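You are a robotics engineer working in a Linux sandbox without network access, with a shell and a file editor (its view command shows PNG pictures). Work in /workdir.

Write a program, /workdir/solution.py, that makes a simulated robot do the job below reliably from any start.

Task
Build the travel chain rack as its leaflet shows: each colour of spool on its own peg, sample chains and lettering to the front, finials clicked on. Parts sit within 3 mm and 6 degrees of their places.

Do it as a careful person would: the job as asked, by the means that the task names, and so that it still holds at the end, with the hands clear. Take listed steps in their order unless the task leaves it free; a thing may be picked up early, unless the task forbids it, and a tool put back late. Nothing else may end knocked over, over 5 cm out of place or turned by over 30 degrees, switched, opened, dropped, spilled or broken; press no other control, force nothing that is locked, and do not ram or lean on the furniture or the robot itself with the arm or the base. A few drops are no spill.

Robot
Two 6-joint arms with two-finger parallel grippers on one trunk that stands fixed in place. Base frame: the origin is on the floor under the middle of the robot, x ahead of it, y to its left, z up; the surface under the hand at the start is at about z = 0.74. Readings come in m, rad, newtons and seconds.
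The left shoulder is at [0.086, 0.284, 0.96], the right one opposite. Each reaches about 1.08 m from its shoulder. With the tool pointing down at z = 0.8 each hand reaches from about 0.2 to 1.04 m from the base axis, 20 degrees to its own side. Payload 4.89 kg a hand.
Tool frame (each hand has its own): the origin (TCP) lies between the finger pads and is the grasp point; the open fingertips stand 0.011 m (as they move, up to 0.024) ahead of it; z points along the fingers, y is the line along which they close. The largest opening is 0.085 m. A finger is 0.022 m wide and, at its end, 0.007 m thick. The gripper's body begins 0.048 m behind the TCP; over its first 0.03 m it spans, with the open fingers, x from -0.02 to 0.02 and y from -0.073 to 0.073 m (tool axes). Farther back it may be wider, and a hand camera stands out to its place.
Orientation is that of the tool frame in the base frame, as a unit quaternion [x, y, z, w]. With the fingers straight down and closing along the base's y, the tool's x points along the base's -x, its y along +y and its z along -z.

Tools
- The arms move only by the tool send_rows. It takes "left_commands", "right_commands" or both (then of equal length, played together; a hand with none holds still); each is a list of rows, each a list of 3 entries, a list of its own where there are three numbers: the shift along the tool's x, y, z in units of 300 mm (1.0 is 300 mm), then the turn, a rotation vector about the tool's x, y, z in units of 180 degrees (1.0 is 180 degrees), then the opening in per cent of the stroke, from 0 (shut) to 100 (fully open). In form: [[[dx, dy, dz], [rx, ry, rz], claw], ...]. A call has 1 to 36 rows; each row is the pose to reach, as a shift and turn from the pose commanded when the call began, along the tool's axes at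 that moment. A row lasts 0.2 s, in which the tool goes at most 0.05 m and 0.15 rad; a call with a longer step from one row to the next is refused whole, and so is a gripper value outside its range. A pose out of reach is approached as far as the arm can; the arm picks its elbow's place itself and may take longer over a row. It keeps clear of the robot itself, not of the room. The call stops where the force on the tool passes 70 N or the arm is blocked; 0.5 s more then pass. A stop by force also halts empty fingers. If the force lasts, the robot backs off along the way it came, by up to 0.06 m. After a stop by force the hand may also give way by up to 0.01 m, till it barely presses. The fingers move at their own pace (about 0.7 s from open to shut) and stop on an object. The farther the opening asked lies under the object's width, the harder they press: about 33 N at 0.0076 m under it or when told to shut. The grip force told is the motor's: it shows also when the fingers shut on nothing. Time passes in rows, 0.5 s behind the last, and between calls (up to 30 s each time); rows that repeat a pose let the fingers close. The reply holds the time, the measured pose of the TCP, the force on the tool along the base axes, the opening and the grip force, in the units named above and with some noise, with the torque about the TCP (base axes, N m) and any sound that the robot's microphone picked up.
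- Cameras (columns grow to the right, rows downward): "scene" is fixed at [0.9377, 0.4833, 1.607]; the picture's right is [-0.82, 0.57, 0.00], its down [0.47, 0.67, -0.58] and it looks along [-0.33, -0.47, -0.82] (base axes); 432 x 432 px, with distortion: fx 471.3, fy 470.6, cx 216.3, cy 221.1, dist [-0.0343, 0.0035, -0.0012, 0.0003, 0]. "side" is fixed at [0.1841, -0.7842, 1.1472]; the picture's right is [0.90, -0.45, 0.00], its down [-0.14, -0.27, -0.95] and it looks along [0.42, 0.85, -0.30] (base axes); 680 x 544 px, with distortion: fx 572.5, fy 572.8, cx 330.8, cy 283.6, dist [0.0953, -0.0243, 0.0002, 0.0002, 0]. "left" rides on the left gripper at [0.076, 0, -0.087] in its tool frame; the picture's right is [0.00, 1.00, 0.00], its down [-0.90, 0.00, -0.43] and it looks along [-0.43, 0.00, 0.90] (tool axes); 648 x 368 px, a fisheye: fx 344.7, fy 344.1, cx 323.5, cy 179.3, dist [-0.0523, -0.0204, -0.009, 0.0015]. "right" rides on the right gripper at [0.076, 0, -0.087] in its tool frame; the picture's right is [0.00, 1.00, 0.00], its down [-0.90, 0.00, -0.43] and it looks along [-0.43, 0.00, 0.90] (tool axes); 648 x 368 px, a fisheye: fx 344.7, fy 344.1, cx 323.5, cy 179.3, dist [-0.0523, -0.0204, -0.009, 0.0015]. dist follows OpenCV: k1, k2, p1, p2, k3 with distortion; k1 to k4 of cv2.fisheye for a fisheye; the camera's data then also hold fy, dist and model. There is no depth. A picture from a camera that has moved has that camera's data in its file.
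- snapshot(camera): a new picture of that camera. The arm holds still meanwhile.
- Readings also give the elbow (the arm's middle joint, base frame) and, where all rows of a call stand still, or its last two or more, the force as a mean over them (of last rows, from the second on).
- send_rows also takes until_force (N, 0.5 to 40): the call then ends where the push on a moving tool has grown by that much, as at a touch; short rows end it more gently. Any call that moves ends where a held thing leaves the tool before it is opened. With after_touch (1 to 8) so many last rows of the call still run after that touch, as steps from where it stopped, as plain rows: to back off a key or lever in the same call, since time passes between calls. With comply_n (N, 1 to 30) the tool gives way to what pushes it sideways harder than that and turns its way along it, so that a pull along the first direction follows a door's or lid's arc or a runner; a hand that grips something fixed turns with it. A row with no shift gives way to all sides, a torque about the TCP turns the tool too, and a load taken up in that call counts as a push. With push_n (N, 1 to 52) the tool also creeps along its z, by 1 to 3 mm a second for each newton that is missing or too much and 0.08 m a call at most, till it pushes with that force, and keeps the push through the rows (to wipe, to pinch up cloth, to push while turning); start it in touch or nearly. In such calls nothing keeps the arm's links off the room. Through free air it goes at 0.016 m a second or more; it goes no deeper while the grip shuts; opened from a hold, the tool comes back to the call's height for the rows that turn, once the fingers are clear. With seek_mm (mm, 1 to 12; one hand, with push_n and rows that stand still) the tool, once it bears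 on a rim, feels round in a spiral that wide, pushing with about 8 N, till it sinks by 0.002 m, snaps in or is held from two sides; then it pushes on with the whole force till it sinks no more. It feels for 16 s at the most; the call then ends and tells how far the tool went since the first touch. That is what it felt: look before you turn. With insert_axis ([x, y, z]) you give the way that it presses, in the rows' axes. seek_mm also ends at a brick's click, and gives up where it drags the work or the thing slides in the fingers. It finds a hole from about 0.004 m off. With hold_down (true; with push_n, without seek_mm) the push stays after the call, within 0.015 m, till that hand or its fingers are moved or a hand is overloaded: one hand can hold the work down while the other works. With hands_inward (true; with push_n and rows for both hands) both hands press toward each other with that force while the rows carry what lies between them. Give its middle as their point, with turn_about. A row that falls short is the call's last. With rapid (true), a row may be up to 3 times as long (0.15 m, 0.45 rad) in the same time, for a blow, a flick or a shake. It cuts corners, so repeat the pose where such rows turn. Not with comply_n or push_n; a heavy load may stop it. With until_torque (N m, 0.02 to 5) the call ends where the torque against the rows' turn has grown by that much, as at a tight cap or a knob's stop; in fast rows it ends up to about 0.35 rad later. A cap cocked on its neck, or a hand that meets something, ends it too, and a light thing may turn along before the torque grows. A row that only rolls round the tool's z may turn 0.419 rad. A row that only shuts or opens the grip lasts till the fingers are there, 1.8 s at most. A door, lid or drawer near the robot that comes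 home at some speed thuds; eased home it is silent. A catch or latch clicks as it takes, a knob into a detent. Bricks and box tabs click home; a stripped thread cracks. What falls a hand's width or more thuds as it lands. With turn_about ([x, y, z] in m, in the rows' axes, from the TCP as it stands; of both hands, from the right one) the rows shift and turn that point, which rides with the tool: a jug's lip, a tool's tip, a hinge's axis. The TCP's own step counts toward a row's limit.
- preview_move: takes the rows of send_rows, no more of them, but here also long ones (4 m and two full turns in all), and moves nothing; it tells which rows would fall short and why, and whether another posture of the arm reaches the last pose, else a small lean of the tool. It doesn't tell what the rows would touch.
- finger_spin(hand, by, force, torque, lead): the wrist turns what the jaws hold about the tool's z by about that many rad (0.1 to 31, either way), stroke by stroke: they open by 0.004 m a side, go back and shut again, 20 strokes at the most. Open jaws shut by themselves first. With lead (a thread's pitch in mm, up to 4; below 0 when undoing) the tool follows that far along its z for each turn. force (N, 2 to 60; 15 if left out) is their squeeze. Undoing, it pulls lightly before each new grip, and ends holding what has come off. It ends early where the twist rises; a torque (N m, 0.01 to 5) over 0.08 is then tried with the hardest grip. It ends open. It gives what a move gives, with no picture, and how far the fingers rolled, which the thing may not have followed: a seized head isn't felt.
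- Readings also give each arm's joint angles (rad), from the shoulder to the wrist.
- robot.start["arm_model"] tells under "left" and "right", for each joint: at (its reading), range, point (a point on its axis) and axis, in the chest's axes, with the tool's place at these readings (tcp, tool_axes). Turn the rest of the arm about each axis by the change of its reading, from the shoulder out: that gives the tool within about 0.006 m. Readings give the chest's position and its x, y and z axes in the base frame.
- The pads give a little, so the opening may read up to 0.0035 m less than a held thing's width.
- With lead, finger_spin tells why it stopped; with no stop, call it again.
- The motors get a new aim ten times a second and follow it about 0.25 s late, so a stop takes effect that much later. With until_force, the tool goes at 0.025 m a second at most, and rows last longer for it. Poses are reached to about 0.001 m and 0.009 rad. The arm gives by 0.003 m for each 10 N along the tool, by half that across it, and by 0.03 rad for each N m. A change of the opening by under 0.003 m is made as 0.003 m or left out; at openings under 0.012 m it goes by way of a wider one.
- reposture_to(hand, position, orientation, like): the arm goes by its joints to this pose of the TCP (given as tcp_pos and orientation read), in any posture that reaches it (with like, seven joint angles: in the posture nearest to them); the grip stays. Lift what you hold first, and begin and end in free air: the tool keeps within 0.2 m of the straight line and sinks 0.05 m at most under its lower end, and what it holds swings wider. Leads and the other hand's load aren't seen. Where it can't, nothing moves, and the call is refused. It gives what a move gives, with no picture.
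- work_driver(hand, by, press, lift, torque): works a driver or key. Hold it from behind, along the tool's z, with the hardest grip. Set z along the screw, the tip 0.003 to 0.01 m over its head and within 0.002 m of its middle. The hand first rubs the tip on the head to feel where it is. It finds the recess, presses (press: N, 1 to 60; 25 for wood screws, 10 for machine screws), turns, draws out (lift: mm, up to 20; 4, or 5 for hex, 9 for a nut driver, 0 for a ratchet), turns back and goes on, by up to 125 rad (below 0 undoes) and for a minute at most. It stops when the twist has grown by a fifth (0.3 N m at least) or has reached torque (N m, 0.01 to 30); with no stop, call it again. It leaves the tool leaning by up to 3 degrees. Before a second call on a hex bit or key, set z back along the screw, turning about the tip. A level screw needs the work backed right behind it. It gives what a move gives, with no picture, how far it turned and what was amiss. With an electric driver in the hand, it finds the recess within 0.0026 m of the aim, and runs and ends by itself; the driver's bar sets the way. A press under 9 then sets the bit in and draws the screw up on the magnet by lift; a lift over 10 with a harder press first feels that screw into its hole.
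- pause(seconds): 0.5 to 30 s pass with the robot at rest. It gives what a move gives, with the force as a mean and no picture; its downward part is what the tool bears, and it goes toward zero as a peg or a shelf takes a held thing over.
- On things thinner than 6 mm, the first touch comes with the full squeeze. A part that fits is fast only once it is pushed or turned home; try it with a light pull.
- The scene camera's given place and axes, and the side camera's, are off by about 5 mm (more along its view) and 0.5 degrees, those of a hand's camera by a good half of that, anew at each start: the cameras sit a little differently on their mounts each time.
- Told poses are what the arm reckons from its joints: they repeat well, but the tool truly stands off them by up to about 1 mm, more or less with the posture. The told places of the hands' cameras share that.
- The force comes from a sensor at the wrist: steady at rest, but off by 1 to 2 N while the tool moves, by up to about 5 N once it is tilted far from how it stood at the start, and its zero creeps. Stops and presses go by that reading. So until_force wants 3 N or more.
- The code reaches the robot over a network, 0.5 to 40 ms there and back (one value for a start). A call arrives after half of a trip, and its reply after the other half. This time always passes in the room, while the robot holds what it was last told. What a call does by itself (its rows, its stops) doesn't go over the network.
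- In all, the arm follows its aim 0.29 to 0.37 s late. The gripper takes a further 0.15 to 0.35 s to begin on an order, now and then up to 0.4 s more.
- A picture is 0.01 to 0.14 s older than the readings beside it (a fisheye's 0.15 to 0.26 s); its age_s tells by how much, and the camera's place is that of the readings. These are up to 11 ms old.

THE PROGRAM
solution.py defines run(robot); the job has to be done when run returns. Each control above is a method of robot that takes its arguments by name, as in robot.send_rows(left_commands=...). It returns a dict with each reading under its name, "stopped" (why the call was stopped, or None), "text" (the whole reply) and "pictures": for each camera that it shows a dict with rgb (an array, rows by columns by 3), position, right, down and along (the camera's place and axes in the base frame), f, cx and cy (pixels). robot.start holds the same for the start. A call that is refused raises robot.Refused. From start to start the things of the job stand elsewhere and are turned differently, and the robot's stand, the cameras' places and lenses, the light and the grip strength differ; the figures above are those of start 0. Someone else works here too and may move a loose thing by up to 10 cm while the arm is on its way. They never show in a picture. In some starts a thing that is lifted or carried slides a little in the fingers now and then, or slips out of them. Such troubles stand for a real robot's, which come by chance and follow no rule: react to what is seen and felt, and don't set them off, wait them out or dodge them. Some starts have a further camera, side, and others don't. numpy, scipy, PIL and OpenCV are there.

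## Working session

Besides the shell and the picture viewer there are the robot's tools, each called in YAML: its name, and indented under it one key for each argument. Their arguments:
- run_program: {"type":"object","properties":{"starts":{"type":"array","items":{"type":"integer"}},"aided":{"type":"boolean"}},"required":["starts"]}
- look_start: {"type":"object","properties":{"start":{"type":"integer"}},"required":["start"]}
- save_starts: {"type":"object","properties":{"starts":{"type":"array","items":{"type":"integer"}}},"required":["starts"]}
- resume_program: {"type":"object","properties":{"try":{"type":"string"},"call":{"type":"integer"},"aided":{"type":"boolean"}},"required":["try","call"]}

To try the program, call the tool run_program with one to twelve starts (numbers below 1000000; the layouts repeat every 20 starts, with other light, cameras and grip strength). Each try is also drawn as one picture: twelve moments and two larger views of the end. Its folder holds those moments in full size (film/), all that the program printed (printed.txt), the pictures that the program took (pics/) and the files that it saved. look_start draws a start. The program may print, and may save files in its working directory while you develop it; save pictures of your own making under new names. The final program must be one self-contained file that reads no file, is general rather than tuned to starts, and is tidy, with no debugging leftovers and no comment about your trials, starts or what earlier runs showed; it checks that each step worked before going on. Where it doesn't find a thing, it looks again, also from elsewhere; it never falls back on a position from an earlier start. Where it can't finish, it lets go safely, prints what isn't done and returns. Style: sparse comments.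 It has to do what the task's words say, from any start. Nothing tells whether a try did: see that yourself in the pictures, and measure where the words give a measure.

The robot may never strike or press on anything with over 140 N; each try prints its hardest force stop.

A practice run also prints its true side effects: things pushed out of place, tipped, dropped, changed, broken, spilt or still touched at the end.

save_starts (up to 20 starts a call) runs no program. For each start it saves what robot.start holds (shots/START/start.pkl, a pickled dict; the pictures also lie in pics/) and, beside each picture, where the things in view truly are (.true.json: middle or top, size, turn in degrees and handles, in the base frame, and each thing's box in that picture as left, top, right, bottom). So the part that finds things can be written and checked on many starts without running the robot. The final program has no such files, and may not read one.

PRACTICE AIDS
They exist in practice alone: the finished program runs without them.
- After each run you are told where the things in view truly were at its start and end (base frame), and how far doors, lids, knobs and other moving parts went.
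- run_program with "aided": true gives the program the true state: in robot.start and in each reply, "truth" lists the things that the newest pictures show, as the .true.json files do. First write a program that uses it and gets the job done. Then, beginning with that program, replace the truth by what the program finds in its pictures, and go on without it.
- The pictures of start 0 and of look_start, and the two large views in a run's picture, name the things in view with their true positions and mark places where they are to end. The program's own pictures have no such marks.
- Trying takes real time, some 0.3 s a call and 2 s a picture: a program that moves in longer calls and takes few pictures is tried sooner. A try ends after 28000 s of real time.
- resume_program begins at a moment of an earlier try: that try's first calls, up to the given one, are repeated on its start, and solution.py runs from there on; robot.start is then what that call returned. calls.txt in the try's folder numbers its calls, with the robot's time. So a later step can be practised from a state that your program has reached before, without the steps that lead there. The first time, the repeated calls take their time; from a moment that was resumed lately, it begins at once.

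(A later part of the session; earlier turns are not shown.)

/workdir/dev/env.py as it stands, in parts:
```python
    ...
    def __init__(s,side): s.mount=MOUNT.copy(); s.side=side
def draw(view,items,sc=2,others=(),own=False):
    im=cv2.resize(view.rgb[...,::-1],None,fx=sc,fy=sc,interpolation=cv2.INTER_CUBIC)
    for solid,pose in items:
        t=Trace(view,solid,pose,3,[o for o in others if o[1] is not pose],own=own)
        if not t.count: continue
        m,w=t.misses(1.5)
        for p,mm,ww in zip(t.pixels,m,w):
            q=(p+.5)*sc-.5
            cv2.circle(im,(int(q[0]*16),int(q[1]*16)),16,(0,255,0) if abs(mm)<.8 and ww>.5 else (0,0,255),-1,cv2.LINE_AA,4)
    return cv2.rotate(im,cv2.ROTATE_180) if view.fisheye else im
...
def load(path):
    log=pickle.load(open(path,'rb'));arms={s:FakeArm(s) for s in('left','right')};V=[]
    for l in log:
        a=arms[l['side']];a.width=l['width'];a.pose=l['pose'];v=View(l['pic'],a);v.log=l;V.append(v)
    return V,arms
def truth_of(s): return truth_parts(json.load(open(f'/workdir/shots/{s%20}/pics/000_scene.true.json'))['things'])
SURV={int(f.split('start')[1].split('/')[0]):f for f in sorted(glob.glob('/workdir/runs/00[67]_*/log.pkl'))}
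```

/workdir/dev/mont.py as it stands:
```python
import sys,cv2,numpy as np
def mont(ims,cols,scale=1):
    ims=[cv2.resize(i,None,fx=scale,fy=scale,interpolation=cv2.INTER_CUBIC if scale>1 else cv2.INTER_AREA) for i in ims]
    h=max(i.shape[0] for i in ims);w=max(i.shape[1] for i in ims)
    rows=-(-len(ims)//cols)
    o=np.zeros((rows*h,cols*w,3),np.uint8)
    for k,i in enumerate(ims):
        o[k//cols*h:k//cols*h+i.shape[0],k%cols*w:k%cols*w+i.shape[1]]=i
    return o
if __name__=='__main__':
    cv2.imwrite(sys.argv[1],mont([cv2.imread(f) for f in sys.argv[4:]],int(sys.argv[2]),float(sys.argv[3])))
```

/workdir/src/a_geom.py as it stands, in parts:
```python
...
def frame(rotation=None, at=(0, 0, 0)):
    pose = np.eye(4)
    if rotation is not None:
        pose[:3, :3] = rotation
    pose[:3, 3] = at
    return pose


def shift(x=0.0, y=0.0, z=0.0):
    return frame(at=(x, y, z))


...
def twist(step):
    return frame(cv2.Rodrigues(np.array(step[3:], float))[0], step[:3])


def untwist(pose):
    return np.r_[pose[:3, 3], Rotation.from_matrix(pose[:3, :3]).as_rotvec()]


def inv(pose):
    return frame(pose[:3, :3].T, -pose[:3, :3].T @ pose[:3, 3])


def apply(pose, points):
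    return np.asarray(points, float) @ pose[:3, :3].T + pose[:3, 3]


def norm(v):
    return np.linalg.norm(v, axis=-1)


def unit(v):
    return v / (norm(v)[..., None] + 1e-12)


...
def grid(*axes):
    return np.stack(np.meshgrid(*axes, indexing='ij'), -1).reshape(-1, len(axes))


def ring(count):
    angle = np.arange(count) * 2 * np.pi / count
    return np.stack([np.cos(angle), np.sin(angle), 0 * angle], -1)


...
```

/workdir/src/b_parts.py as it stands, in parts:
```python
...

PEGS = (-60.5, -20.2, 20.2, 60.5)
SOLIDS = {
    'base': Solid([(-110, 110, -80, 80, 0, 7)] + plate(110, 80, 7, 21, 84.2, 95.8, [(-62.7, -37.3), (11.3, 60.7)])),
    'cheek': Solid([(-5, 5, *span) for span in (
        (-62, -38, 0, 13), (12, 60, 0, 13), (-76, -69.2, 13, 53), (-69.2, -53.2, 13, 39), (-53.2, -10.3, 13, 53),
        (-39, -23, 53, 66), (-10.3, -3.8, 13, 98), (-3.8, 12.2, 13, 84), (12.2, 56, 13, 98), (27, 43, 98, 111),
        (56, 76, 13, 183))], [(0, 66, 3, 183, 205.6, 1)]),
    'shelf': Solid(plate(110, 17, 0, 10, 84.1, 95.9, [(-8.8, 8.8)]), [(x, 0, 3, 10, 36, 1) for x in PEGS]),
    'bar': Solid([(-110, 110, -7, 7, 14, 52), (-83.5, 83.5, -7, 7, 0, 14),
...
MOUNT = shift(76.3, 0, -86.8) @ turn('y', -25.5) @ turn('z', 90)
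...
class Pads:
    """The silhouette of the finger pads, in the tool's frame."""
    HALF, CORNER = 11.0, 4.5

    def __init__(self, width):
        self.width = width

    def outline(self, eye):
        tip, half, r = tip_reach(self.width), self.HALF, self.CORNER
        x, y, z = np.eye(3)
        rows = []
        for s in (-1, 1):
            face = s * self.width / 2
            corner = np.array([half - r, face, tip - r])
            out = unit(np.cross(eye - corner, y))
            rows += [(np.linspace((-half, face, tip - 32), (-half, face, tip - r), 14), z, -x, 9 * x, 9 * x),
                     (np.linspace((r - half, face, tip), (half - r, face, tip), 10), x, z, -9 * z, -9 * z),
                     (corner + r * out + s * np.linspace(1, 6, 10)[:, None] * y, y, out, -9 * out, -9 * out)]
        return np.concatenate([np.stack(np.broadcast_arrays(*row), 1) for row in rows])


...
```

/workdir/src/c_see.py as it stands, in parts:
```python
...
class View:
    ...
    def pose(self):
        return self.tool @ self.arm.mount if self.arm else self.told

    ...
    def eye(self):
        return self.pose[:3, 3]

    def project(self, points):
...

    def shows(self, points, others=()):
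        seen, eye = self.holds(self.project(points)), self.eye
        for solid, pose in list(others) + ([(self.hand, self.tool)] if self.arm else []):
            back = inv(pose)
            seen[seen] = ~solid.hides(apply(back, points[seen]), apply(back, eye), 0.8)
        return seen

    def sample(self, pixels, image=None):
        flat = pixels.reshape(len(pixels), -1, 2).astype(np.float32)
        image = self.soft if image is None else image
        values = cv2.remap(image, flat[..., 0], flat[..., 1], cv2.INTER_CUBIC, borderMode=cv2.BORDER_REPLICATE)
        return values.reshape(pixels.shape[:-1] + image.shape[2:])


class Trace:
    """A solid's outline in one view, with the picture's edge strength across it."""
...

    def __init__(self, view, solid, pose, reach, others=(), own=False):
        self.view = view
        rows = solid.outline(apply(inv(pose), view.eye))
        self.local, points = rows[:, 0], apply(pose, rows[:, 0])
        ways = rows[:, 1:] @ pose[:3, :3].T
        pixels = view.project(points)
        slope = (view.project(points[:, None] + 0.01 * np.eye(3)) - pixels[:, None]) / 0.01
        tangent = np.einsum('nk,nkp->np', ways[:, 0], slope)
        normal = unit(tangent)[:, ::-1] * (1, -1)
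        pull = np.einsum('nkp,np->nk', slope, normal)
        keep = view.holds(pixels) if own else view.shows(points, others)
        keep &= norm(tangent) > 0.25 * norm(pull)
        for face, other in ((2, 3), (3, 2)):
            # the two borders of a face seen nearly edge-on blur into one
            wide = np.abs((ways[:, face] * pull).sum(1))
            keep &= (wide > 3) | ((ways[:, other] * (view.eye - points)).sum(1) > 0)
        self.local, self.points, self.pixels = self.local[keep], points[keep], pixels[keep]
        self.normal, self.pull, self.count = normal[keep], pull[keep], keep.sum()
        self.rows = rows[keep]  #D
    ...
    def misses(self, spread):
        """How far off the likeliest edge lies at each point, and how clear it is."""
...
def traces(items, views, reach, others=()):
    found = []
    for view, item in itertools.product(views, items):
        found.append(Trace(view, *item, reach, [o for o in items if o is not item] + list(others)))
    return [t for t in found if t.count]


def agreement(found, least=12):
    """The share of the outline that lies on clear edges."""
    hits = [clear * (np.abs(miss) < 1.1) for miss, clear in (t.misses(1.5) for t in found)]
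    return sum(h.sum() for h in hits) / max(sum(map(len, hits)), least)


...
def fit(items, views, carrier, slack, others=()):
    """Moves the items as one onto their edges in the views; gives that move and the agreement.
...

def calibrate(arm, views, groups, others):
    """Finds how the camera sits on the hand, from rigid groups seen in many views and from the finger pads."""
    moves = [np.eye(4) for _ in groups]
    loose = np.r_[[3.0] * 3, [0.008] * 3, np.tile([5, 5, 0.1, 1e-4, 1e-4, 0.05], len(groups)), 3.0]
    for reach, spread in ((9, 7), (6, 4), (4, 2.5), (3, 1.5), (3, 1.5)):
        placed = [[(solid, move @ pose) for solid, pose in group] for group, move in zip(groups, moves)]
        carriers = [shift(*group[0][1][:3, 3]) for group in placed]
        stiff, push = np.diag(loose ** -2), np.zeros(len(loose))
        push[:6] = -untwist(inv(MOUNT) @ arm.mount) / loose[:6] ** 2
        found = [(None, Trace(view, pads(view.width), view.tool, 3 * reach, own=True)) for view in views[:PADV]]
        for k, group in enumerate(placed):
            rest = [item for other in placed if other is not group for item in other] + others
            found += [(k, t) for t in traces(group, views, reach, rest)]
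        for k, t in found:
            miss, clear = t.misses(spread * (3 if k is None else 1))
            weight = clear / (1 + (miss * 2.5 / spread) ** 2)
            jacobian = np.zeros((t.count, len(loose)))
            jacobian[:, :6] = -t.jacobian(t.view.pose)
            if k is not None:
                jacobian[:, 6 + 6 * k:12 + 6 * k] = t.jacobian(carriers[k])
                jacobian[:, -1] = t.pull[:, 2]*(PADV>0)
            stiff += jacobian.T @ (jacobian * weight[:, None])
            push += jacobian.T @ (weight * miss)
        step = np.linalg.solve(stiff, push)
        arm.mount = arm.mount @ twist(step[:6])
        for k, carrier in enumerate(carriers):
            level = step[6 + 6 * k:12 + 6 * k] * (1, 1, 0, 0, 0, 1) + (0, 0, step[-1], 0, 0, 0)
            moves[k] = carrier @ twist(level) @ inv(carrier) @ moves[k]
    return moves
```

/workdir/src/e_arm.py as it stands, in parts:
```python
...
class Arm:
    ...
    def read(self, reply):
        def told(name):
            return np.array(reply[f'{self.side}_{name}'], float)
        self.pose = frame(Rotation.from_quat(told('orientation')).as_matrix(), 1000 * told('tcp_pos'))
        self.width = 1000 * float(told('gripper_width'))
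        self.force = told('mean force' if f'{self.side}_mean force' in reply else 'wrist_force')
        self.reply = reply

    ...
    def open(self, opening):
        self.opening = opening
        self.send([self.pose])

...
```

View /workdir/v/a.png

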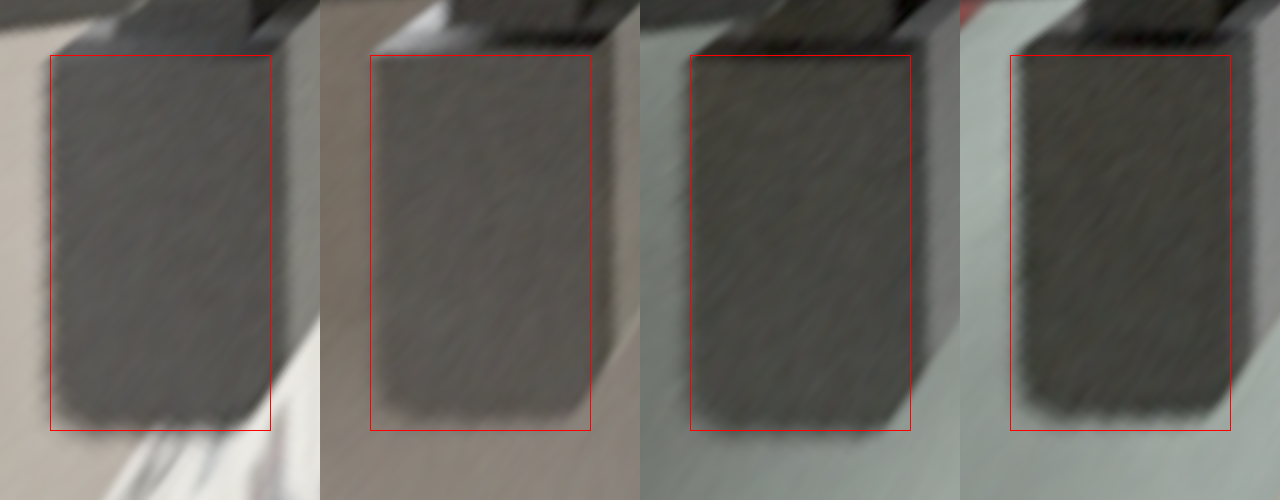

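```bash
cd /workdir && export OMP_NUM_THREADS=1; python3 - <<'E'
s=open('/workdir/src/b_parts.py').read()
s=s.replace('PEGS = (-60.5, -20.2, 20.2, 60.5)','PEGS = (-60, -20, 20, 60)').replace('11.0, 4.5','11.0, 5.2').replace('- 33.0\n','- 33.15\n').replace('3, 10, 36, 1)','3, 10, 36.3, 1)')
open('/workdir/src/b_parts.py','w').write(s)
s=open('/workdir/src/c_see.py').read()
s=s.replace(', others=(), own=False):',', others=()):').replace('if own else','if isinstance(solid, Pads) else')
a=s.index('def calibrate')
s=s[:a]+'''def calibrate(arm, views, groups, others):
    """Finds how the camera sits on the hand, from the finger pads and from rigid groups seen in many views."""
    for slack in ((9, 9, 14, 0, 0, 0), (2, 2, 4, 0, 0, 1.5)):
        steps = []
        for view in views:
            carrier = frame(view.pose[:3, :3], view.tool[:3, 3])
            move, _ = fit([(Pads(view.width), view.tool)], [view], carrier, slack)
            steps.append(untwist(inv(view.tool) @ inv(move) @ view.tool))
        arm.mount = twist(np.median(steps, 0)) @ arm.mount
    moves = [np.eye(4) for _ in groups]
    loose = np.r_[[3.0] * 3, [0.0003] * 3, np.tile([5, 5, 0.01, 1e-5, 1e-5, 0.05], len(groups)), 3.0]
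    for reach, spread in ((6, 4), (4, 2.5), (3, 1.5), (3, 1.5)):
        placed = [[(solid, move @ pose) for solid, pose in group] for group, move in zip(groups, moves)]
        carriers = [shift(*group[0][1][:3, 3]) for group in placed]
        stiff, push = np.diag(loose ** -2), np.zeros(len(loose))
        push[:6] = -untwist(inv(MOUNT) @ arm.mount) / loose[:6] ** 2
        found = [(None, Trace(view, Pads(view.width), view.tool, reach)) for view in views]
        for k, group in enumerate(placed):
            rest = [item for other in placed if other is not group for item in other] + others
            found += [(k, t) for t in traces(group, views, reach, rest)]
        for k, t in found:
            miss, clear = t.misses(spread)
            weight = clear / (1 + (miss * 2.5 / spread) ** 2) * (100 if k is None else 1)
            jacobian = np.zeros((t.count, len(loose)))
            jacobian[:, :6] = -t.jacobian(t.view.pose)
            if k is not None:
                jacobian[:, 6 + 6 * k:12 + 6 * k] = t.jacobian(carriers[k])
                jacobian[:, -1] = t.pull[:, 2]
            stiff += jacobian.T @ (jacobian * weight[:, None])
            push += jacobian.T @ (weight * miss)
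        step = np.linalg.solve(stiff, push)
        arm.mount = arm.mount @ twist(step[:6])
        for k, carrier in enumerate(carriers):
            level = step[6 + 6 * k:12 + 6 * k] * (1, 1, 0, 0, 0, 1) + (0, 0, step[-1], 0, 0, 0)
            moves[k] = carrier @ twist(level) @ inv(carrier) @ moves[k]
    return moves


'''
open('/workdir/src/c_see.py','w').write(s)
s=open('/workdir/dev/env.py').read().replace(',own=own','').replace(',own=False','')
open('/workdir/dev/env.py','w').write(s)
E
cat > dev/cal1.py <<'E'
from env import *
out={}
for s,f in SURV.items():
    V,arms=load(f);P=truth_of(s);t0=time.time()
    ch=[p for p in P if p[0]=='cheek'];st=ch[0][1].copy();st[:3,3]=(ch[0][1][:3,3]+ch[1][1][:3,3])/2;st[2,3]=740
    P+=[['stand',st,'stand'],['sign',st@shift(0,-103.1,10),'sign']]
    for side,arm in arms.items():
        vs=[v for v in V if v.arm is arm]
        mv=calibrate(arm,vs,[[(SOLIDS[k],p)] for k,p,_ in P],[])
        d=np.array([(m@p[1])[:3,3]-p[1][:3,3] for m,p in zip(mv,P)])
        print(s,side[0],untwist(inv(MOUNT)@arm.mount)*[1,1,1,57,57,57],np.median(d,0),np.median(np.abs(d-np.median(d,0)),0)[:2],round(agreement([Trace(v,Pads(v.width),v.tool,3) for v in vs]),2))
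        out[s,side]=(arm.mount,[[p[0],m@p[1],p[2]] for m,p in zip(mv,P)])
pickle.dump(out,open('v/cal1.pkl','wb'))
E
python3 dev/cal1.py
cat > dev/col.py <<'E'
from env import *
C=pickle.load(open('v/cal1.pkl','rb'))
def logc(rgb):
    l=np.log(rgb+8.);return np.stack([l[...,0]-l[...,1],l[...,2]-l[...,1],l.mean(-1)],-1)
S={}
faces={'base':{'top':grid(np.arange(-70,70,10),np.arange(-70,70,10),[21]),'slot':grid([-90,90],np.arange(16,56,4),[21])},
'shelf':{'top':grid(np.arange(-100,100,10),[-12,12],[10])},'rail':{'top':grid([-75,-65,-55,55,65,75],[-6,0,6],[14]),'slot':grid(np.arange(-40,40,8),[0],[14])},
'bar':{'top':grid(np.arange(-100,100,10),[0],[52]),'side':grid(np.arange(-80,81,20),[-7,7],[25,40])},
'spool':{'top':ring(12)*9+(0,0,43)},'cheek':{'side':grid([-5,5],np.arange(0,70,10),[30,50,70]),'top':grid([0],[-61],[39])},
'stand':{'top':grid([-45,0,45],np.arange(-90,70,10),[19])},'sign':{'top':grid(np.arange(-40,40,5),[0],[50]),'side':grid([-38,38],[-2.5,2.5],[20,30,40])}}
for s,f in SURV.items():
    V,arms=load(f)
    for side,arm in arms.items():
        arm.mount,P=C[s,side];items=[(SOLIDS[k],p) for k,p,_ in P];tb=[]
        for v in V:
            if v.arm is not arm: continue
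            g=grid(np.arange(450,800,10),np.arange(-400,250,10),[740.]);g=g[v.shows(g,items)]
            if len(g)<50: continue
            T=np.median(v.sample(v.project(g)),0);tb.append(T);t=logc(T)
            S.setdefault('table',[]).extend(logc(v.sample(v.project(g)))[::10]-t)
            for k,p,n in P:
                for fn,pts in faces[k].items():
                    w=apply(p,pts);ok=v.shows(w+unit(v.eye-w)*4,items)&(norm(w-v.eye)<520)
                    if ok.any(): S.setdefault(n+' '+fn,[]).append(np.median(logc(v.sample(v.project(w[ok]))),0)-t)
        print(s,side[0],np.round(np.median(tb,0)),np.ptp(logc(np.array(tb)),axis=0),end='; ')
print()
for k,x in S.items(): print(k.ljust(12),len(x),*np.percentile(x,[2,50,98],axis=0).T)
E
python3 dev/col.py
```

```text
13 l [-2.66  0.05  6.58  0.    0.09 -0.04] [-0.54 -0.6  -2.01] [0.37 0.52] 0.99
13 r [2.04 0.65 4.89 0.05 0.04 0.06] [-0.81  0.19 -1.61] [0.36 0.51] 0.99
15 l [ 2.65  0.63  3.27  0.08 -0.01 -0.06] [ 0.29 -0.93 -2.02] [1.18 0.88] 1.0
15 r [ 2.33  1.52  2.12  0.06 -0.16  0.14] [-0.46 -0.13 -1.29] [0.32 0.4 ] 1.0
16 l [-1.49  0.54 11.15  0.12  0.   -0.07] [-0.31 -1.   -1.32] [1.11 0.43] 1.0
16 r [ 1.26  1.3   4.2  -0.    0.29 -0.28] [-0.15  0.25 -0.91] [0.54 0.27] 0.97
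2 l [-1.43 -2.86  3.74  0.03  0.21  0.  ] [-0.34  0.3  -0.46] [0.49 0.34] 0.99
2 r [-1.46 -1.15 -7.34 -0.    0.13 -0.1 ] [ 0.4  -0.25 -1.47] [0.57 0.35] 0.99
4 l [-0.71 -0.42 -1.33  0.1  -0.02 -0.12] [ 0.75  0.28 -1.29] [1.93 0.73] 0.99
4 r [ 0.05  3.71 -1.27  0.05  0.1  -0.27] [-1.19  0.86 -1.36] [0.34 0.42] 0.98
9 l [ 3.12 -0.92  2.12  0.11 -0.06  0.05] [-0.49 -0.68 -1.66] [0.86 0.84] 0.98
9 r [-0.87  0.99 -0.94  0.06  0.21  0.06] [ 0.4   0.72 -0.99] [0.64 0.6 ] 0.97
10 l [ 0.19 -2.89 -7.17  0.01 -0.02  0.06] [ 1.08 -0.16 -2.  ] [0.29 0.49] 1.0
10 r [-1.58 -1.59  9.15 -0.02  0.11 -0.06] [ 0.09  0.4  -0.58] [0.51 0.62] 0.99
12 l [ 2.16  0.37  4.7  -0.16  0.29  0.04] [-1.16 -0.82 -2.22] [0.57 0.61] 0.99
12 r [ 1.92  1.26  0.97 -0.    0.01 -0.04] [-0.03  1.29 -1.17] [0.53 0.82] 0.99
17 l [-1.17 -0.32  4.57 -0.03  0.07  0.05] [-1.91 -0.61 -3.09] [0.72 0.33] 0.97
17 r [ 1.22 -1.72  4.31 -0.02  0.17 -0.26] [-0.87 -0.17 -1.63] [0.22 0.37] 0.98
18 l [-1.4   1.37  0.36 -0.02  0.1  -0.1 ] [-0.87 -0.46 -2.48] [0.61 0.54] 1.0
18 r [ 1.34 -1.26  0.7  -0.02  0.05  0.34] [-2.76  2.23 -2.76] [0.72 1.22] 0.98
3 l [ 0.01  1.17 -1.01  0.09 -0.12 -0.22] [-0.19 -1.18 -0.02] [0.38 0.56] 0.98
3 r [ 1.93 -2.24 -2.27 -0.08  0.    0.03] [-1.08 -0.1  -1.4 ] [0.41 0.33] 1.0
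13 l [173. 180. 161.] [0.   0.01 0.11]; 13 r [173. 177. 158.] [0.02 0.   0.09]; 15 l [169. 187. 176.] [0.   0.01 0.26]; 15 r [185. 193. 180.] [0.01 0.   0.13]; 16 l [179. 185. 168.] [0.01 0.   0.06]; 16 r [156. 204. 215.] [0.01 0.   0.09]; 2 l [177. 179. 156.] [0.   0.01 0.03]; 2 r [175. 177. 156.] [0.01 0.01 0.13]; 4 l [186. 206. 192.] [0.   0.01 0.09]; 4 r [176. 190. 177.] [0.02 0.01 0.25]; 9 l [186. 185. 163.] [0.01 0.   0.09]; 9 r [181. 184. 166.] [0.01 0.   0.14]; 10 l [148. 155. 141.] [0.01 0.   0.12]; 10 r [212. 231. 205.] [0.01 0.01 0.2 ]; 12 l [174. 182. 166.] [0.01 0.01 0.13]; 12 r [165. 175. 163.] [0.01 0.   0.18]; 17 l [204. 217. 197.] [0.01 0.   0.07]; 17 r [197. 210. 190.] [0.01 0.01 0.17]; 18 l [149. 158. 150.] [0.01 0.01 0.13]; 18 r [145. 155. 149.] [0.01 0.   0.19]; 3 l [149. 154. 139.] [0.   0.   0.12]; 3 r [162. 176. 172.] [0.01 0.01 0.14]; 
table        12128 [-0.02 -0.    0.07] [-0.04  0.    0.02] [-0.39 -0.    0.14]
cheek side   56 [0.15 0.21 0.23] [-0.17 -0.14 -0.11] [-0.53 -0.35 -0.19]
cheek top    75 [0.06 0.13 0.14] [-0.06 -0.05  0.09] [0.04 0.18 0.28]
green top    50 [-0.67 -0.49 -0.34] [-0.44 -0.33 -0.24] [-0.42 -0.32 -0.13]
white top    49 [-0.    0.06  0.1 ] [0.03 0.06 0.12] [0.19 0.36 0.5 ]
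stand top    60 [0.3  0.33 0.36] [-0.26 -0.22 -0.18] [-0.73 -0.54 -0.36]
sign top     62 [0.05 0.16 0.27] [-0.05  0.05  0.09] [-0.15  0.25  0.46]
base top     89 [0.15 0.31 0.34] [-0.34 -0.3  -0.24] [-0.14  0.01  0.12]
base slot    76 [0.32 0.39 0.57] [-0.61 -0.32 -0.2 ] [-1.45 -0.79 -0.46]
red top      65 [0.6  0.88 1.05] [-0.    0.02  0.04] [-0.48 -0.31 -0.09]
black top    58 [0.04 0.07 0.09] [0.05 0.08 0.09] [-0.83 -0.61 -0.32]
purple top   59 [0.31 0.39 0.49] [0.5  0.62 0.73] [-0.22 -0.12  0.04]
blue top     53 [-0.3  -0.19 -0.13] [0.4  0.51 0.59] [-0.29 -0.19 -0.03]
sign side    38 [0.27 0.32 0.46] [-0.2  -0.    0.03] [-0.77 -0.29 -0.11]
shelf top    129 [0.08 0.2  0.28] [-0.2  -0.16 -0.07] [-0.06  0.12  0.24]
bar top      102 [0.48 0.56 0.6 ] [0.25 0.3  0.33] [-0.93 -0.71 -0.5 ]
yellow top   61 [0.04 0.1  0.2 ] [-1.   -0.59 -0.37] [-0.08  0.05  0.17]
pink top     67 [0.08 0.24 0.44] [0.05 0.19 0.22] [0.09 0.24 0.36]
rail top     58 [0.08 0.2  0.25] [-0.19 -0.16 -0.03] [-0.03  0.1   0.28]
rail slot    55 [0.22 0.31 0.42] [-0.39 -0.23 -0.17] [-0.83 -0.5  -0.02]
bar side     72 [0.24 0.35 0.51] [0.09 0.15 0.24] [-1.42 -1.11 -0.91]
```

```bash
cd /workdir && ls -la . src dev runs && wc -l src/*.py && cat src/a_geom.py src/b_parts.py
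```

```text
.:
total 60
drwxr-xr-x  9 agent agent  4096 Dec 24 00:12 .
drwxr-xr-x 22 root  root   4096 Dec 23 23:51 ..
drwxr-xr-x  2 agent agent  4096 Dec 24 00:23 dev
drwxr-xr-x  2 agent agent  4096 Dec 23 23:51 pics
drwxr-xr-x 17 agent agent  4096 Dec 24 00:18 runs
drwxr-xr-x 22 agent agent  4096 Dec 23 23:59 shots
-rw-r--r--  1 agent agent 21235 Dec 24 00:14 solution.py
drwxr-xr-x  2 agent agent  4096 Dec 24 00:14 src
drwxr-xr-x  3 agent agent  4096 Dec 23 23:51 start0
drwxr-xr-x  2 agent agent  4096 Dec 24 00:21 v

dev:
total 52
drwxr-xr-x 2 agent agent 4096 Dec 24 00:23 .
drwxr-xr-x 9 agent agent 4096 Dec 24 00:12 ..
-rw-r--r-- 1 agent agent  781 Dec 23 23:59 all.py
-rw-r--r-- 1 agent agent 4643 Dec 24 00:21 ba0.py
-rw-r--r-- 1 agent agent  799 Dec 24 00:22 cal1.py
-rw-r--r-- 1 agent agent 1795 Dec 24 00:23 col.py
-rw-r--r-- 1 agent agent 1764 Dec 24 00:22 env.py
-rw-r--r-- 1 agent agent 3179 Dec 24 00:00 lib0.py
-rw-r--r-- 1 agent agent  564 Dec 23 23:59 mont.py
-rw-r--r-- 1 agent agent  958 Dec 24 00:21 pad.py
-rw-r--r-- 1 agent agent 1216 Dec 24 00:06 rect.py
-rw-r--r-- 1 agent agent  403 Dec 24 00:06 show.py

runs:
total 68
drwxr-xr-x 17 agent agent 4096 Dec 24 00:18 .
drwxr-xr-x  9 agent agent 4096 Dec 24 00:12 ..
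drwxr-xr-x  3 agent agent 4096 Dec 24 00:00 002_start10
drwxr-xr-x  4 agent agent 4096 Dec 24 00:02 003_start0
drwxr-xr-x  4 agent agent 4096 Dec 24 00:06 004_start0
drwxr-xr-x  4 agent agent 4096 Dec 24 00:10 005_start0
drwxr-xr-x  4 agent agent 4096 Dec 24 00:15 006_start13
drwxr-xr-x  4 agent agent 4096 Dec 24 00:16 006_start15
drwxr-xr-x  4 agent agent 4096 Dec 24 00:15 006_start16
drwxr-xr-x  4 agent agent 4096 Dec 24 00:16 006_start2
drwxr-xr-x  4 agent agent 4096 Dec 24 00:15 006_start4
drwxr-xr-x  4 agent agent 4096 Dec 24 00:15 006_start9
drwxr-xr-x  4 agent agent 4096 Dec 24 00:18 007_start10
drwxr-xr-x  4 agent agent 4096 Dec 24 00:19 007_start12
drwxr-xr-x  4 agent agent 4096 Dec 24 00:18 007_start17
drwxr-xr-x  4 agent agent 4096 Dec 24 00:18 007_start18
drwxr-xr-x  4 agent agent 4096 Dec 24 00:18 007_start3

src:
total 40
drwxr-xr-x 2 agent agent  4096 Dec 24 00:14 .
drwxr-xr-x 9 agent agent  4096 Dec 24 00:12 ..
-rw-r--r-- 1 agent agent  8651 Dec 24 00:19 a_geom.py
-rw-r--r-- 1 agent agent  3337 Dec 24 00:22 b_parts.py
-rw-r--r-- 1 agent agent 10534 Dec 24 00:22 c_see.py
-rw-r--r-- 1 agent agent  3629 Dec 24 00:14 e_arm.py
  208 src/a_geom.py
   66 src/b_parts.py
  213 src/c_see.py
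   81 src/e_arm.py
  568 total
"""Builds the travel chain rack. Lengths are in mm, poses are 4 x 4 matrices in the base frame."""
import itertools

import cv2
import numpy as np
from scipy import ndimage
from scipy.optimize import linear_sum_assignment
from scipy.spatial.transform import Rotation

TABLE = 740.0
UP = np.array([0.0, 0.0, 1.0])


# ---------------------------------------------------------------- geometry

def frame(rotation=None, at=(0, 0, 0)):
    pose = np.eye(4)
    if rotation is not None:
        pose[:3, :3] = rotation
    pose[:3, 3] = at
    return pose


def shift(x=0.0, y=0.0, z=0.0):
    return frame(at=(x, y, z))


def turn(axis, degrees):
    return frame(Rotation.from_euler(axis, degrees, degrees=True).as_matrix())


def twist(step):
    return frame(cv2.Rodrigues(np.array(step[3:], float))[0], step[:3])


def untwist(pose):
    return np.r_[pose[:3, 3], Rotation.from_matrix(pose[:3, :3]).as_rotvec()]


def inv(pose):
    return frame(pose[:3, :3].T, -pose[:3, :3].T @ pose[:3, 3])


def apply(pose, points):
    return np.asarray(points, float) @ pose[:3, :3].T + pose[:3, 3]


def norm(v):
    return np.linalg.norm(v, axis=-1)


def unit(v):
    return v / (norm(v)[..., None] + 1e-12)


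def wrap(degrees):
    return (degrees + 180.0) % 360.0 - 180.0


def bearing(v):
    return np.degrees(np.arctan2(v[1], v[0]))


def tilt(pose):
    return np.degrees(np.arccos(np.clip(pose[2, 2], -1, 1)))


def apart(a, b):
    step = untwist(inv(a) @ b)
    return norm(step[:3]), np.degrees(norm(step[3:]))


def grid(*axes):
    return np.stack(np.meshgrid(*axes, indexing='ij'), -1).reshape(-1, len(axes))


def ring(count):
    angle = np.arange(count) * 2 * np.pi / count
    return np.stack([np.cos(angle), np.sin(angle), 0 * angle], -1)


class Solid:
    """Boxes (x0, x1, y0, y1, z0, z1), upright rods (x, y, radius, z0, z1, domed) and bores (x, y, radius, z)."""

    def __init__(self, boxes=(), rods=(), bores=()):
        self.boxes = np.sort(np.array(boxes, float).reshape(-1, 3, 2), axis=2)
        self.rods, self.bores = list(rods), list(bores)
        hulls = [(x - r, x + r, y - r, y + r, z0, z1) for x, y, r, z0, z1, _ in rods]
        self.hulls = np.concatenate([self.boxes, np.reshape(hulls, (-1, 3, 2))])
        self.low, self.high = self.hulls[..., 0].min(0), self.hulls[..., 1].max(0)
        self.middle = (self.low + self.high) / 2
        self.corners = grid(*zip(self.low, self.high))
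        self.found_edges = self.found_skin = None

    def distance(self, points):
        """Signed distance of the points from the solid."""
        best = np.full(points.shape[:-1], np.inf)
        for box in self.boxes:
            out = np.maximum(box[:, 0] - points, points - box[:, 1])
            best = np.minimum(best, norm(np.maximum(out, 0)) + np.minimum(out.max(-1), 0))
        for x, y, r, z0, z1, _ in self.rods:
            side = norm(points[..., :2] - (x, y)) - r
            end = np.maximum(z0 - points[..., 2], points[..., 2] - z1)
            outside = np.hypot(np.maximum(side, 0), np.maximum(end, 0))
            best = np.minimum(best, outside + np.minimum(np.maximum(side, end), 0))
        return best

    def hides(self, points, eye, grow=0.0):
        ray = eye - points
        ray = np.where(np.abs(ray) < 1e-9, 1e-9, ray)

        def crosses(low, high):
            a, b = (low - grow - points) / ray, (high + grow - points) / ray
            return np.maximum(np.minimum(a, b).max(1), 0) < np.minimum(np.maximum(a, b).min(1), 1)

        hidden = np.zeros(len(points), bool)
        if not crosses(self.low, self.high).any():
            return hidden
        for box in self.boxes:
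            hidden |= crosses(box[:, 0], box[:, 1])
        for x, y, r, z0, z1, domed in self.rods:
            off, flat = points[:, :2] - (x, y), (ray[:, :2] ** 2).sum(1)
            mid = -(off * ray[:, :2]).sum(1) / flat
            half = np.sqrt(np.maximum(mid ** 2 - ((off ** 2).sum(1) - (r + grow) ** 2) / flat, 0))
            top = z1 + grow if grow > 0 else z1 - r * domed
            a, b = (z0 - grow - points[:, 2]) / ray[:, 2], (top - points[:, 2]) / ray[:, 2]
            enter = np.maximum(np.maximum(mid - half, np.minimum(a, b)), 0)
            hidden |= enter < np.minimum(np.minimum(mid + half, np.maximum(a, b)), 1)
        return hidden

    @property
    def skin(self):
        """Points all over the surface."""
        if self.found_skin is None:
            points = [grid(*[np.linspace(a, b, int((b - a) / 5) + 2) for a, b in box]) for box in self.boxes]
            for x, y, r, z0, z1, _ in self.rods:
                points += [ring(int(r) + 4) * r + (x, y, z) for z in np.linspace(z0, z1, int((z1 - z0) / 5) + 2)]
                points += [ring(5) * r / 2 + (x, y, z) for z in (z0, z1)]
            points = np.concatenate(points)
            self.found_skin = points[self.distance(points) > -0.01]
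        return self.found_skin

    def face_width(self, points, along, inward):
        steps = np.arange(0.25, 60, 0.5)
        walk = points[:, None] + steps[:, None] * along
        on = (self.distance(walk + 0.1 * inward) <= 0) & (self.distance(walk - 0.1 * inward) > 0)
        return np.cumprod(on, 1).sum(1)[:, None] * 0.5 * along

    @property
    def edges(self):
        """Rows of point, tangent, way out and the spans of the two faces that meet there."""
        if self.found_edges is None:
            rows, axes = [], np.eye(3)
            for box, k, i, j in itertools.product(self.boxes, range(3), (0, 1), (0, 1)):
                a, b = (k + 1) % 3, (k + 2) % 3
                count = int((box[k, 1] - box[k, 0]) ** 0.6) + 1
                points = np.zeros((count, 3))
                points[:, k] = np.linspace(*box[k], 2 * count + 3)[2:-1:2]
                points[:, a], points[:, b] = box[a, i], box[b, j]
                u, v = axes[a] * (1 - 2 * i), axes[b] * (1 - 2 * j)
                around = points[:, None] + 0.1 * np.array([u - v, v - u, -u - v])
                points = points[(self.distance(around) > 0).all(1)]
                if len(points):
                    rows.append((points, axes[k], -u - v, self.face_width(points, u, v), self.face_width(points, v, u)))
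            for x, y, r, z0, z1, domed in self.rods:
                out = ring(int(2 * r) + 6)
                for z, sign in ((z0, -1), (z1, 1))[:2 - domed]:
                    if self.distance(np.array([x + r - 0.1, y, z + 0.1 * sign])) > 0:
                        rows.append((out * r + (x, y, z), np.cross(UP, out), out + sign * UP, -out * r, sign * (z0 - z1) * UP))
            for x, y, r, z in self.bores:
                out = ring(14)
                sign = np.sign(z - self.middle[2])
                rows.append((out * r + (x, y, z), np.cross(UP, out), sign * UP, -out * 2 * r, -out * 2 * r))
            self.found_edges = np.concatenate([np.stack(np.broadcast_arrays(*row), 1) for row in rows])
        return self.found_edges

    def outline(self, eye):
        """The edges and contours that show from the eye, as rows like those of edges."""
        rows = []
        for x, y, r, z0, z1, domed in self.rods:
            top = np.array([x, y, z1 - r * domed])
            flat = (eye - top) * (1, 1, 0)
            if norm(flat) > 2 * r and top[2] - z0 > 6:
                near = r / norm(flat)
                heights = np.linspace(z0 - top[2] + 2, -1, 6)[:, None] * UP
                for sign in (-1, 1):
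                    out = unit(flat) * near + sign * np.sqrt(1 - near ** 2) * np.cross(UP, unit(flat))
                    rows.append((top + heights + r * out, UP, out, -out * 2 * r, -out * 2 * r))
            if domed:
                sight, near = unit(eye - top), r / norm(eye - top)
                side = unit(np.cross(sight, UP + 1e-6))
                out = ring(int(2 * r) + 8) @ np.array([side, np.cross(sight, side), sight])
                out = out * np.sqrt(1 - near ** 2) + sight * near
                out = out[out[:, 2] > 0]
                rows.append((top + r * out, unit(np.cross(sight, out)), out, -out * 2 * r, -out * 2 * r))
        rows = np.concatenate([self.edges] + [np.stack(np.broadcast_arrays(*row), 1) for row in rows])
        return rows[~self.hides(rows[:, 0] + 0.02 * rows[:, 2], eye)]


def plate(half_x, half_y, z0, z1, x0, x1, gaps):
    """Boxes of a plate with slots from x0 to x1 at both its ends; gaps are their spans in y."""
    boxes = [(-x0, x0, -half_y, half_y, z0, z1)]
    for s in (-1, 1):
        boxes.append((s * x1, s * half_x, -half_y, half_y, z0, z1))
        boxes += [(s * x0, s * x1, a, b, z0, z1) for a, b in np.r_[-half_y, np.ravel(gaps), half_y].reshape(-1, 2)]
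    return boxes


# ---------------------------------------------------------------- the kit and the hand
# In a part's frame x runs along the rack, y to its back and z up from the part's foot.

PEGS = (-60, -20, 20, 60)
SOLIDS = {
    'base': Solid([(-110, 110, -80, 80, 0, 7)] + plate(110, 80, 7, 21, 84.2, 95.8, [(-62.7, -37.3), (11.3, 60.7)])),
    'cheek': Solid([(-5, 5, *span) for span in (
        (-62, -38, 0, 13), (12, 60, 0, 13), (-76, -69.2, 13, 53), (-69.2, -53.2, 13, 39), (-53.2, -10.3, 13, 53),
        (-39, -23, 53, 66), (-10.3, -3.8, 13, 98), (-3.8, 12.2, 13, 84), (12.2, 56, 13, 98), (27, 43, 98, 111),
        (56, 76, 13, 183))], [(0, 66, 3, 183, 205.6, 1)]),
    'shelf': Solid(plate(110, 17, 0, 10, 84.1, 95.9, [(-8.8, 8.8)]), [(x, 0, 3, 10, 36.3, 1) for x in PEGS]),
    'bar': Solid([(-110, 110, -7, 7, 14, 52), (-83.5, 83.5, -7, 7, 0, 14),
                  (-110, -96.5, -7, 7, 0, 14), (96.5, 110, -7, 7, 0, 14)]),
    'rail': Solid([(-110, 110, -12, 12, 0, 5), (-110, -45.6, -12, 12, 5, 14), (45.6, 110, -12, 12, 5, 14),
                   (-45.6, 45.6, -12, -3.1, 5, 14), (-45.6, 45.6, 3.1, 12, 5, 14)],
                  bores=[(x, 0, 3.7, z) for x in (-90, 90) for z in (0, 14)]),
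    'spool': Solid(rods=[(0, 0, 13.5, 0, 4.5, 0), (0, 0, 12.2, 4.5, 38.5, 0), (0, 0, 13.5, 38.5, 43, 0)],
                   bores=[(0, 0, 3.5, 0), (0, 0, 3.5, 43)]),
    'finial': Solid(rods=[(0, 0, 8, 0, 22, 1)]),
    'sign': Solid([(-45, 45, -2.5, 2.5, 0, 50)]),
    'stand': Solid([(-55, 55, -115, 80, 0, 19)]),
}
MOUNT = shift(76.3, 0, -86.8) @ turn('y', -25.5) @ turn('z', 90)


def tip_reach(width):
    """How far the fingertips stand ahead of the TCP at this opening."""
    return np.sqrt(57.5 ** 2 - (width / 2 - 5.7) ** 2) - 33.15


class Pads:
    """The silhouette of the finger pads, in the tool's frame."""
    HALF, CORNER = 11.0, 5.2

    def __init__(self, width):
        self.width = width

    def outline(self, eye):
        tip, half, r = tip_reach(self.width), self.HALF, self.CORNER
        x, y, z = np.eye(3)
        rows = []
        for s in (-1, 1):
            face = s * self.width / 2
            corner = np.array([half - r, face, tip - r])
            out = unit(np.cross(eye - corner, y))
            rows += [(np.linspace((-half, face, tip - 32), (-half, face, tip - r), 14), z, -x, 9 * x, 9 * x),
                     (np.linspace((r - half, face, tip), (half - r, face, tip), 10), x, z, -9 * z, -9 * z),
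                     (corner + r * out + s * np.linspace(1, 6, 10)[:, None] * y, y, out, -9 * out, -9 * out)]
        return np.concatenate([np.stack(np.broadcast_arrays(*row), 1) for row in rows])


def fingers(width):
    tip, half = tip_reach(width), width / 2
    boxes = [(-15, 15, -42, 42, -104, -48)]
    for s in (-1, 1):
        boxes += [(-11, 11, s * half, s * (half + 7), tip - 38, tip),
                  (-8, 8, s * half, s * (half + 13), tip - 38, tip - 6),
                  (-14, 14, s * half, s * (half + 16), tip - 44, tip - 37)]
        for a, b in ((0, 0.2), (0.2, 0.45), (0.45, 0.7), (0.7, 1)):
            outer = (half + 32) * (1 - b) + 74 * b
            inner = min(half, half * (1 - b) + 7 * b)
            deep = 15 if a == 0 else 20
            boxes.append((-deep, deep, s * inner, s * outer, tip - 42 - 50 * b - 12 * (b == 1), tip - 42 - 50 * a))
    return boxes
```

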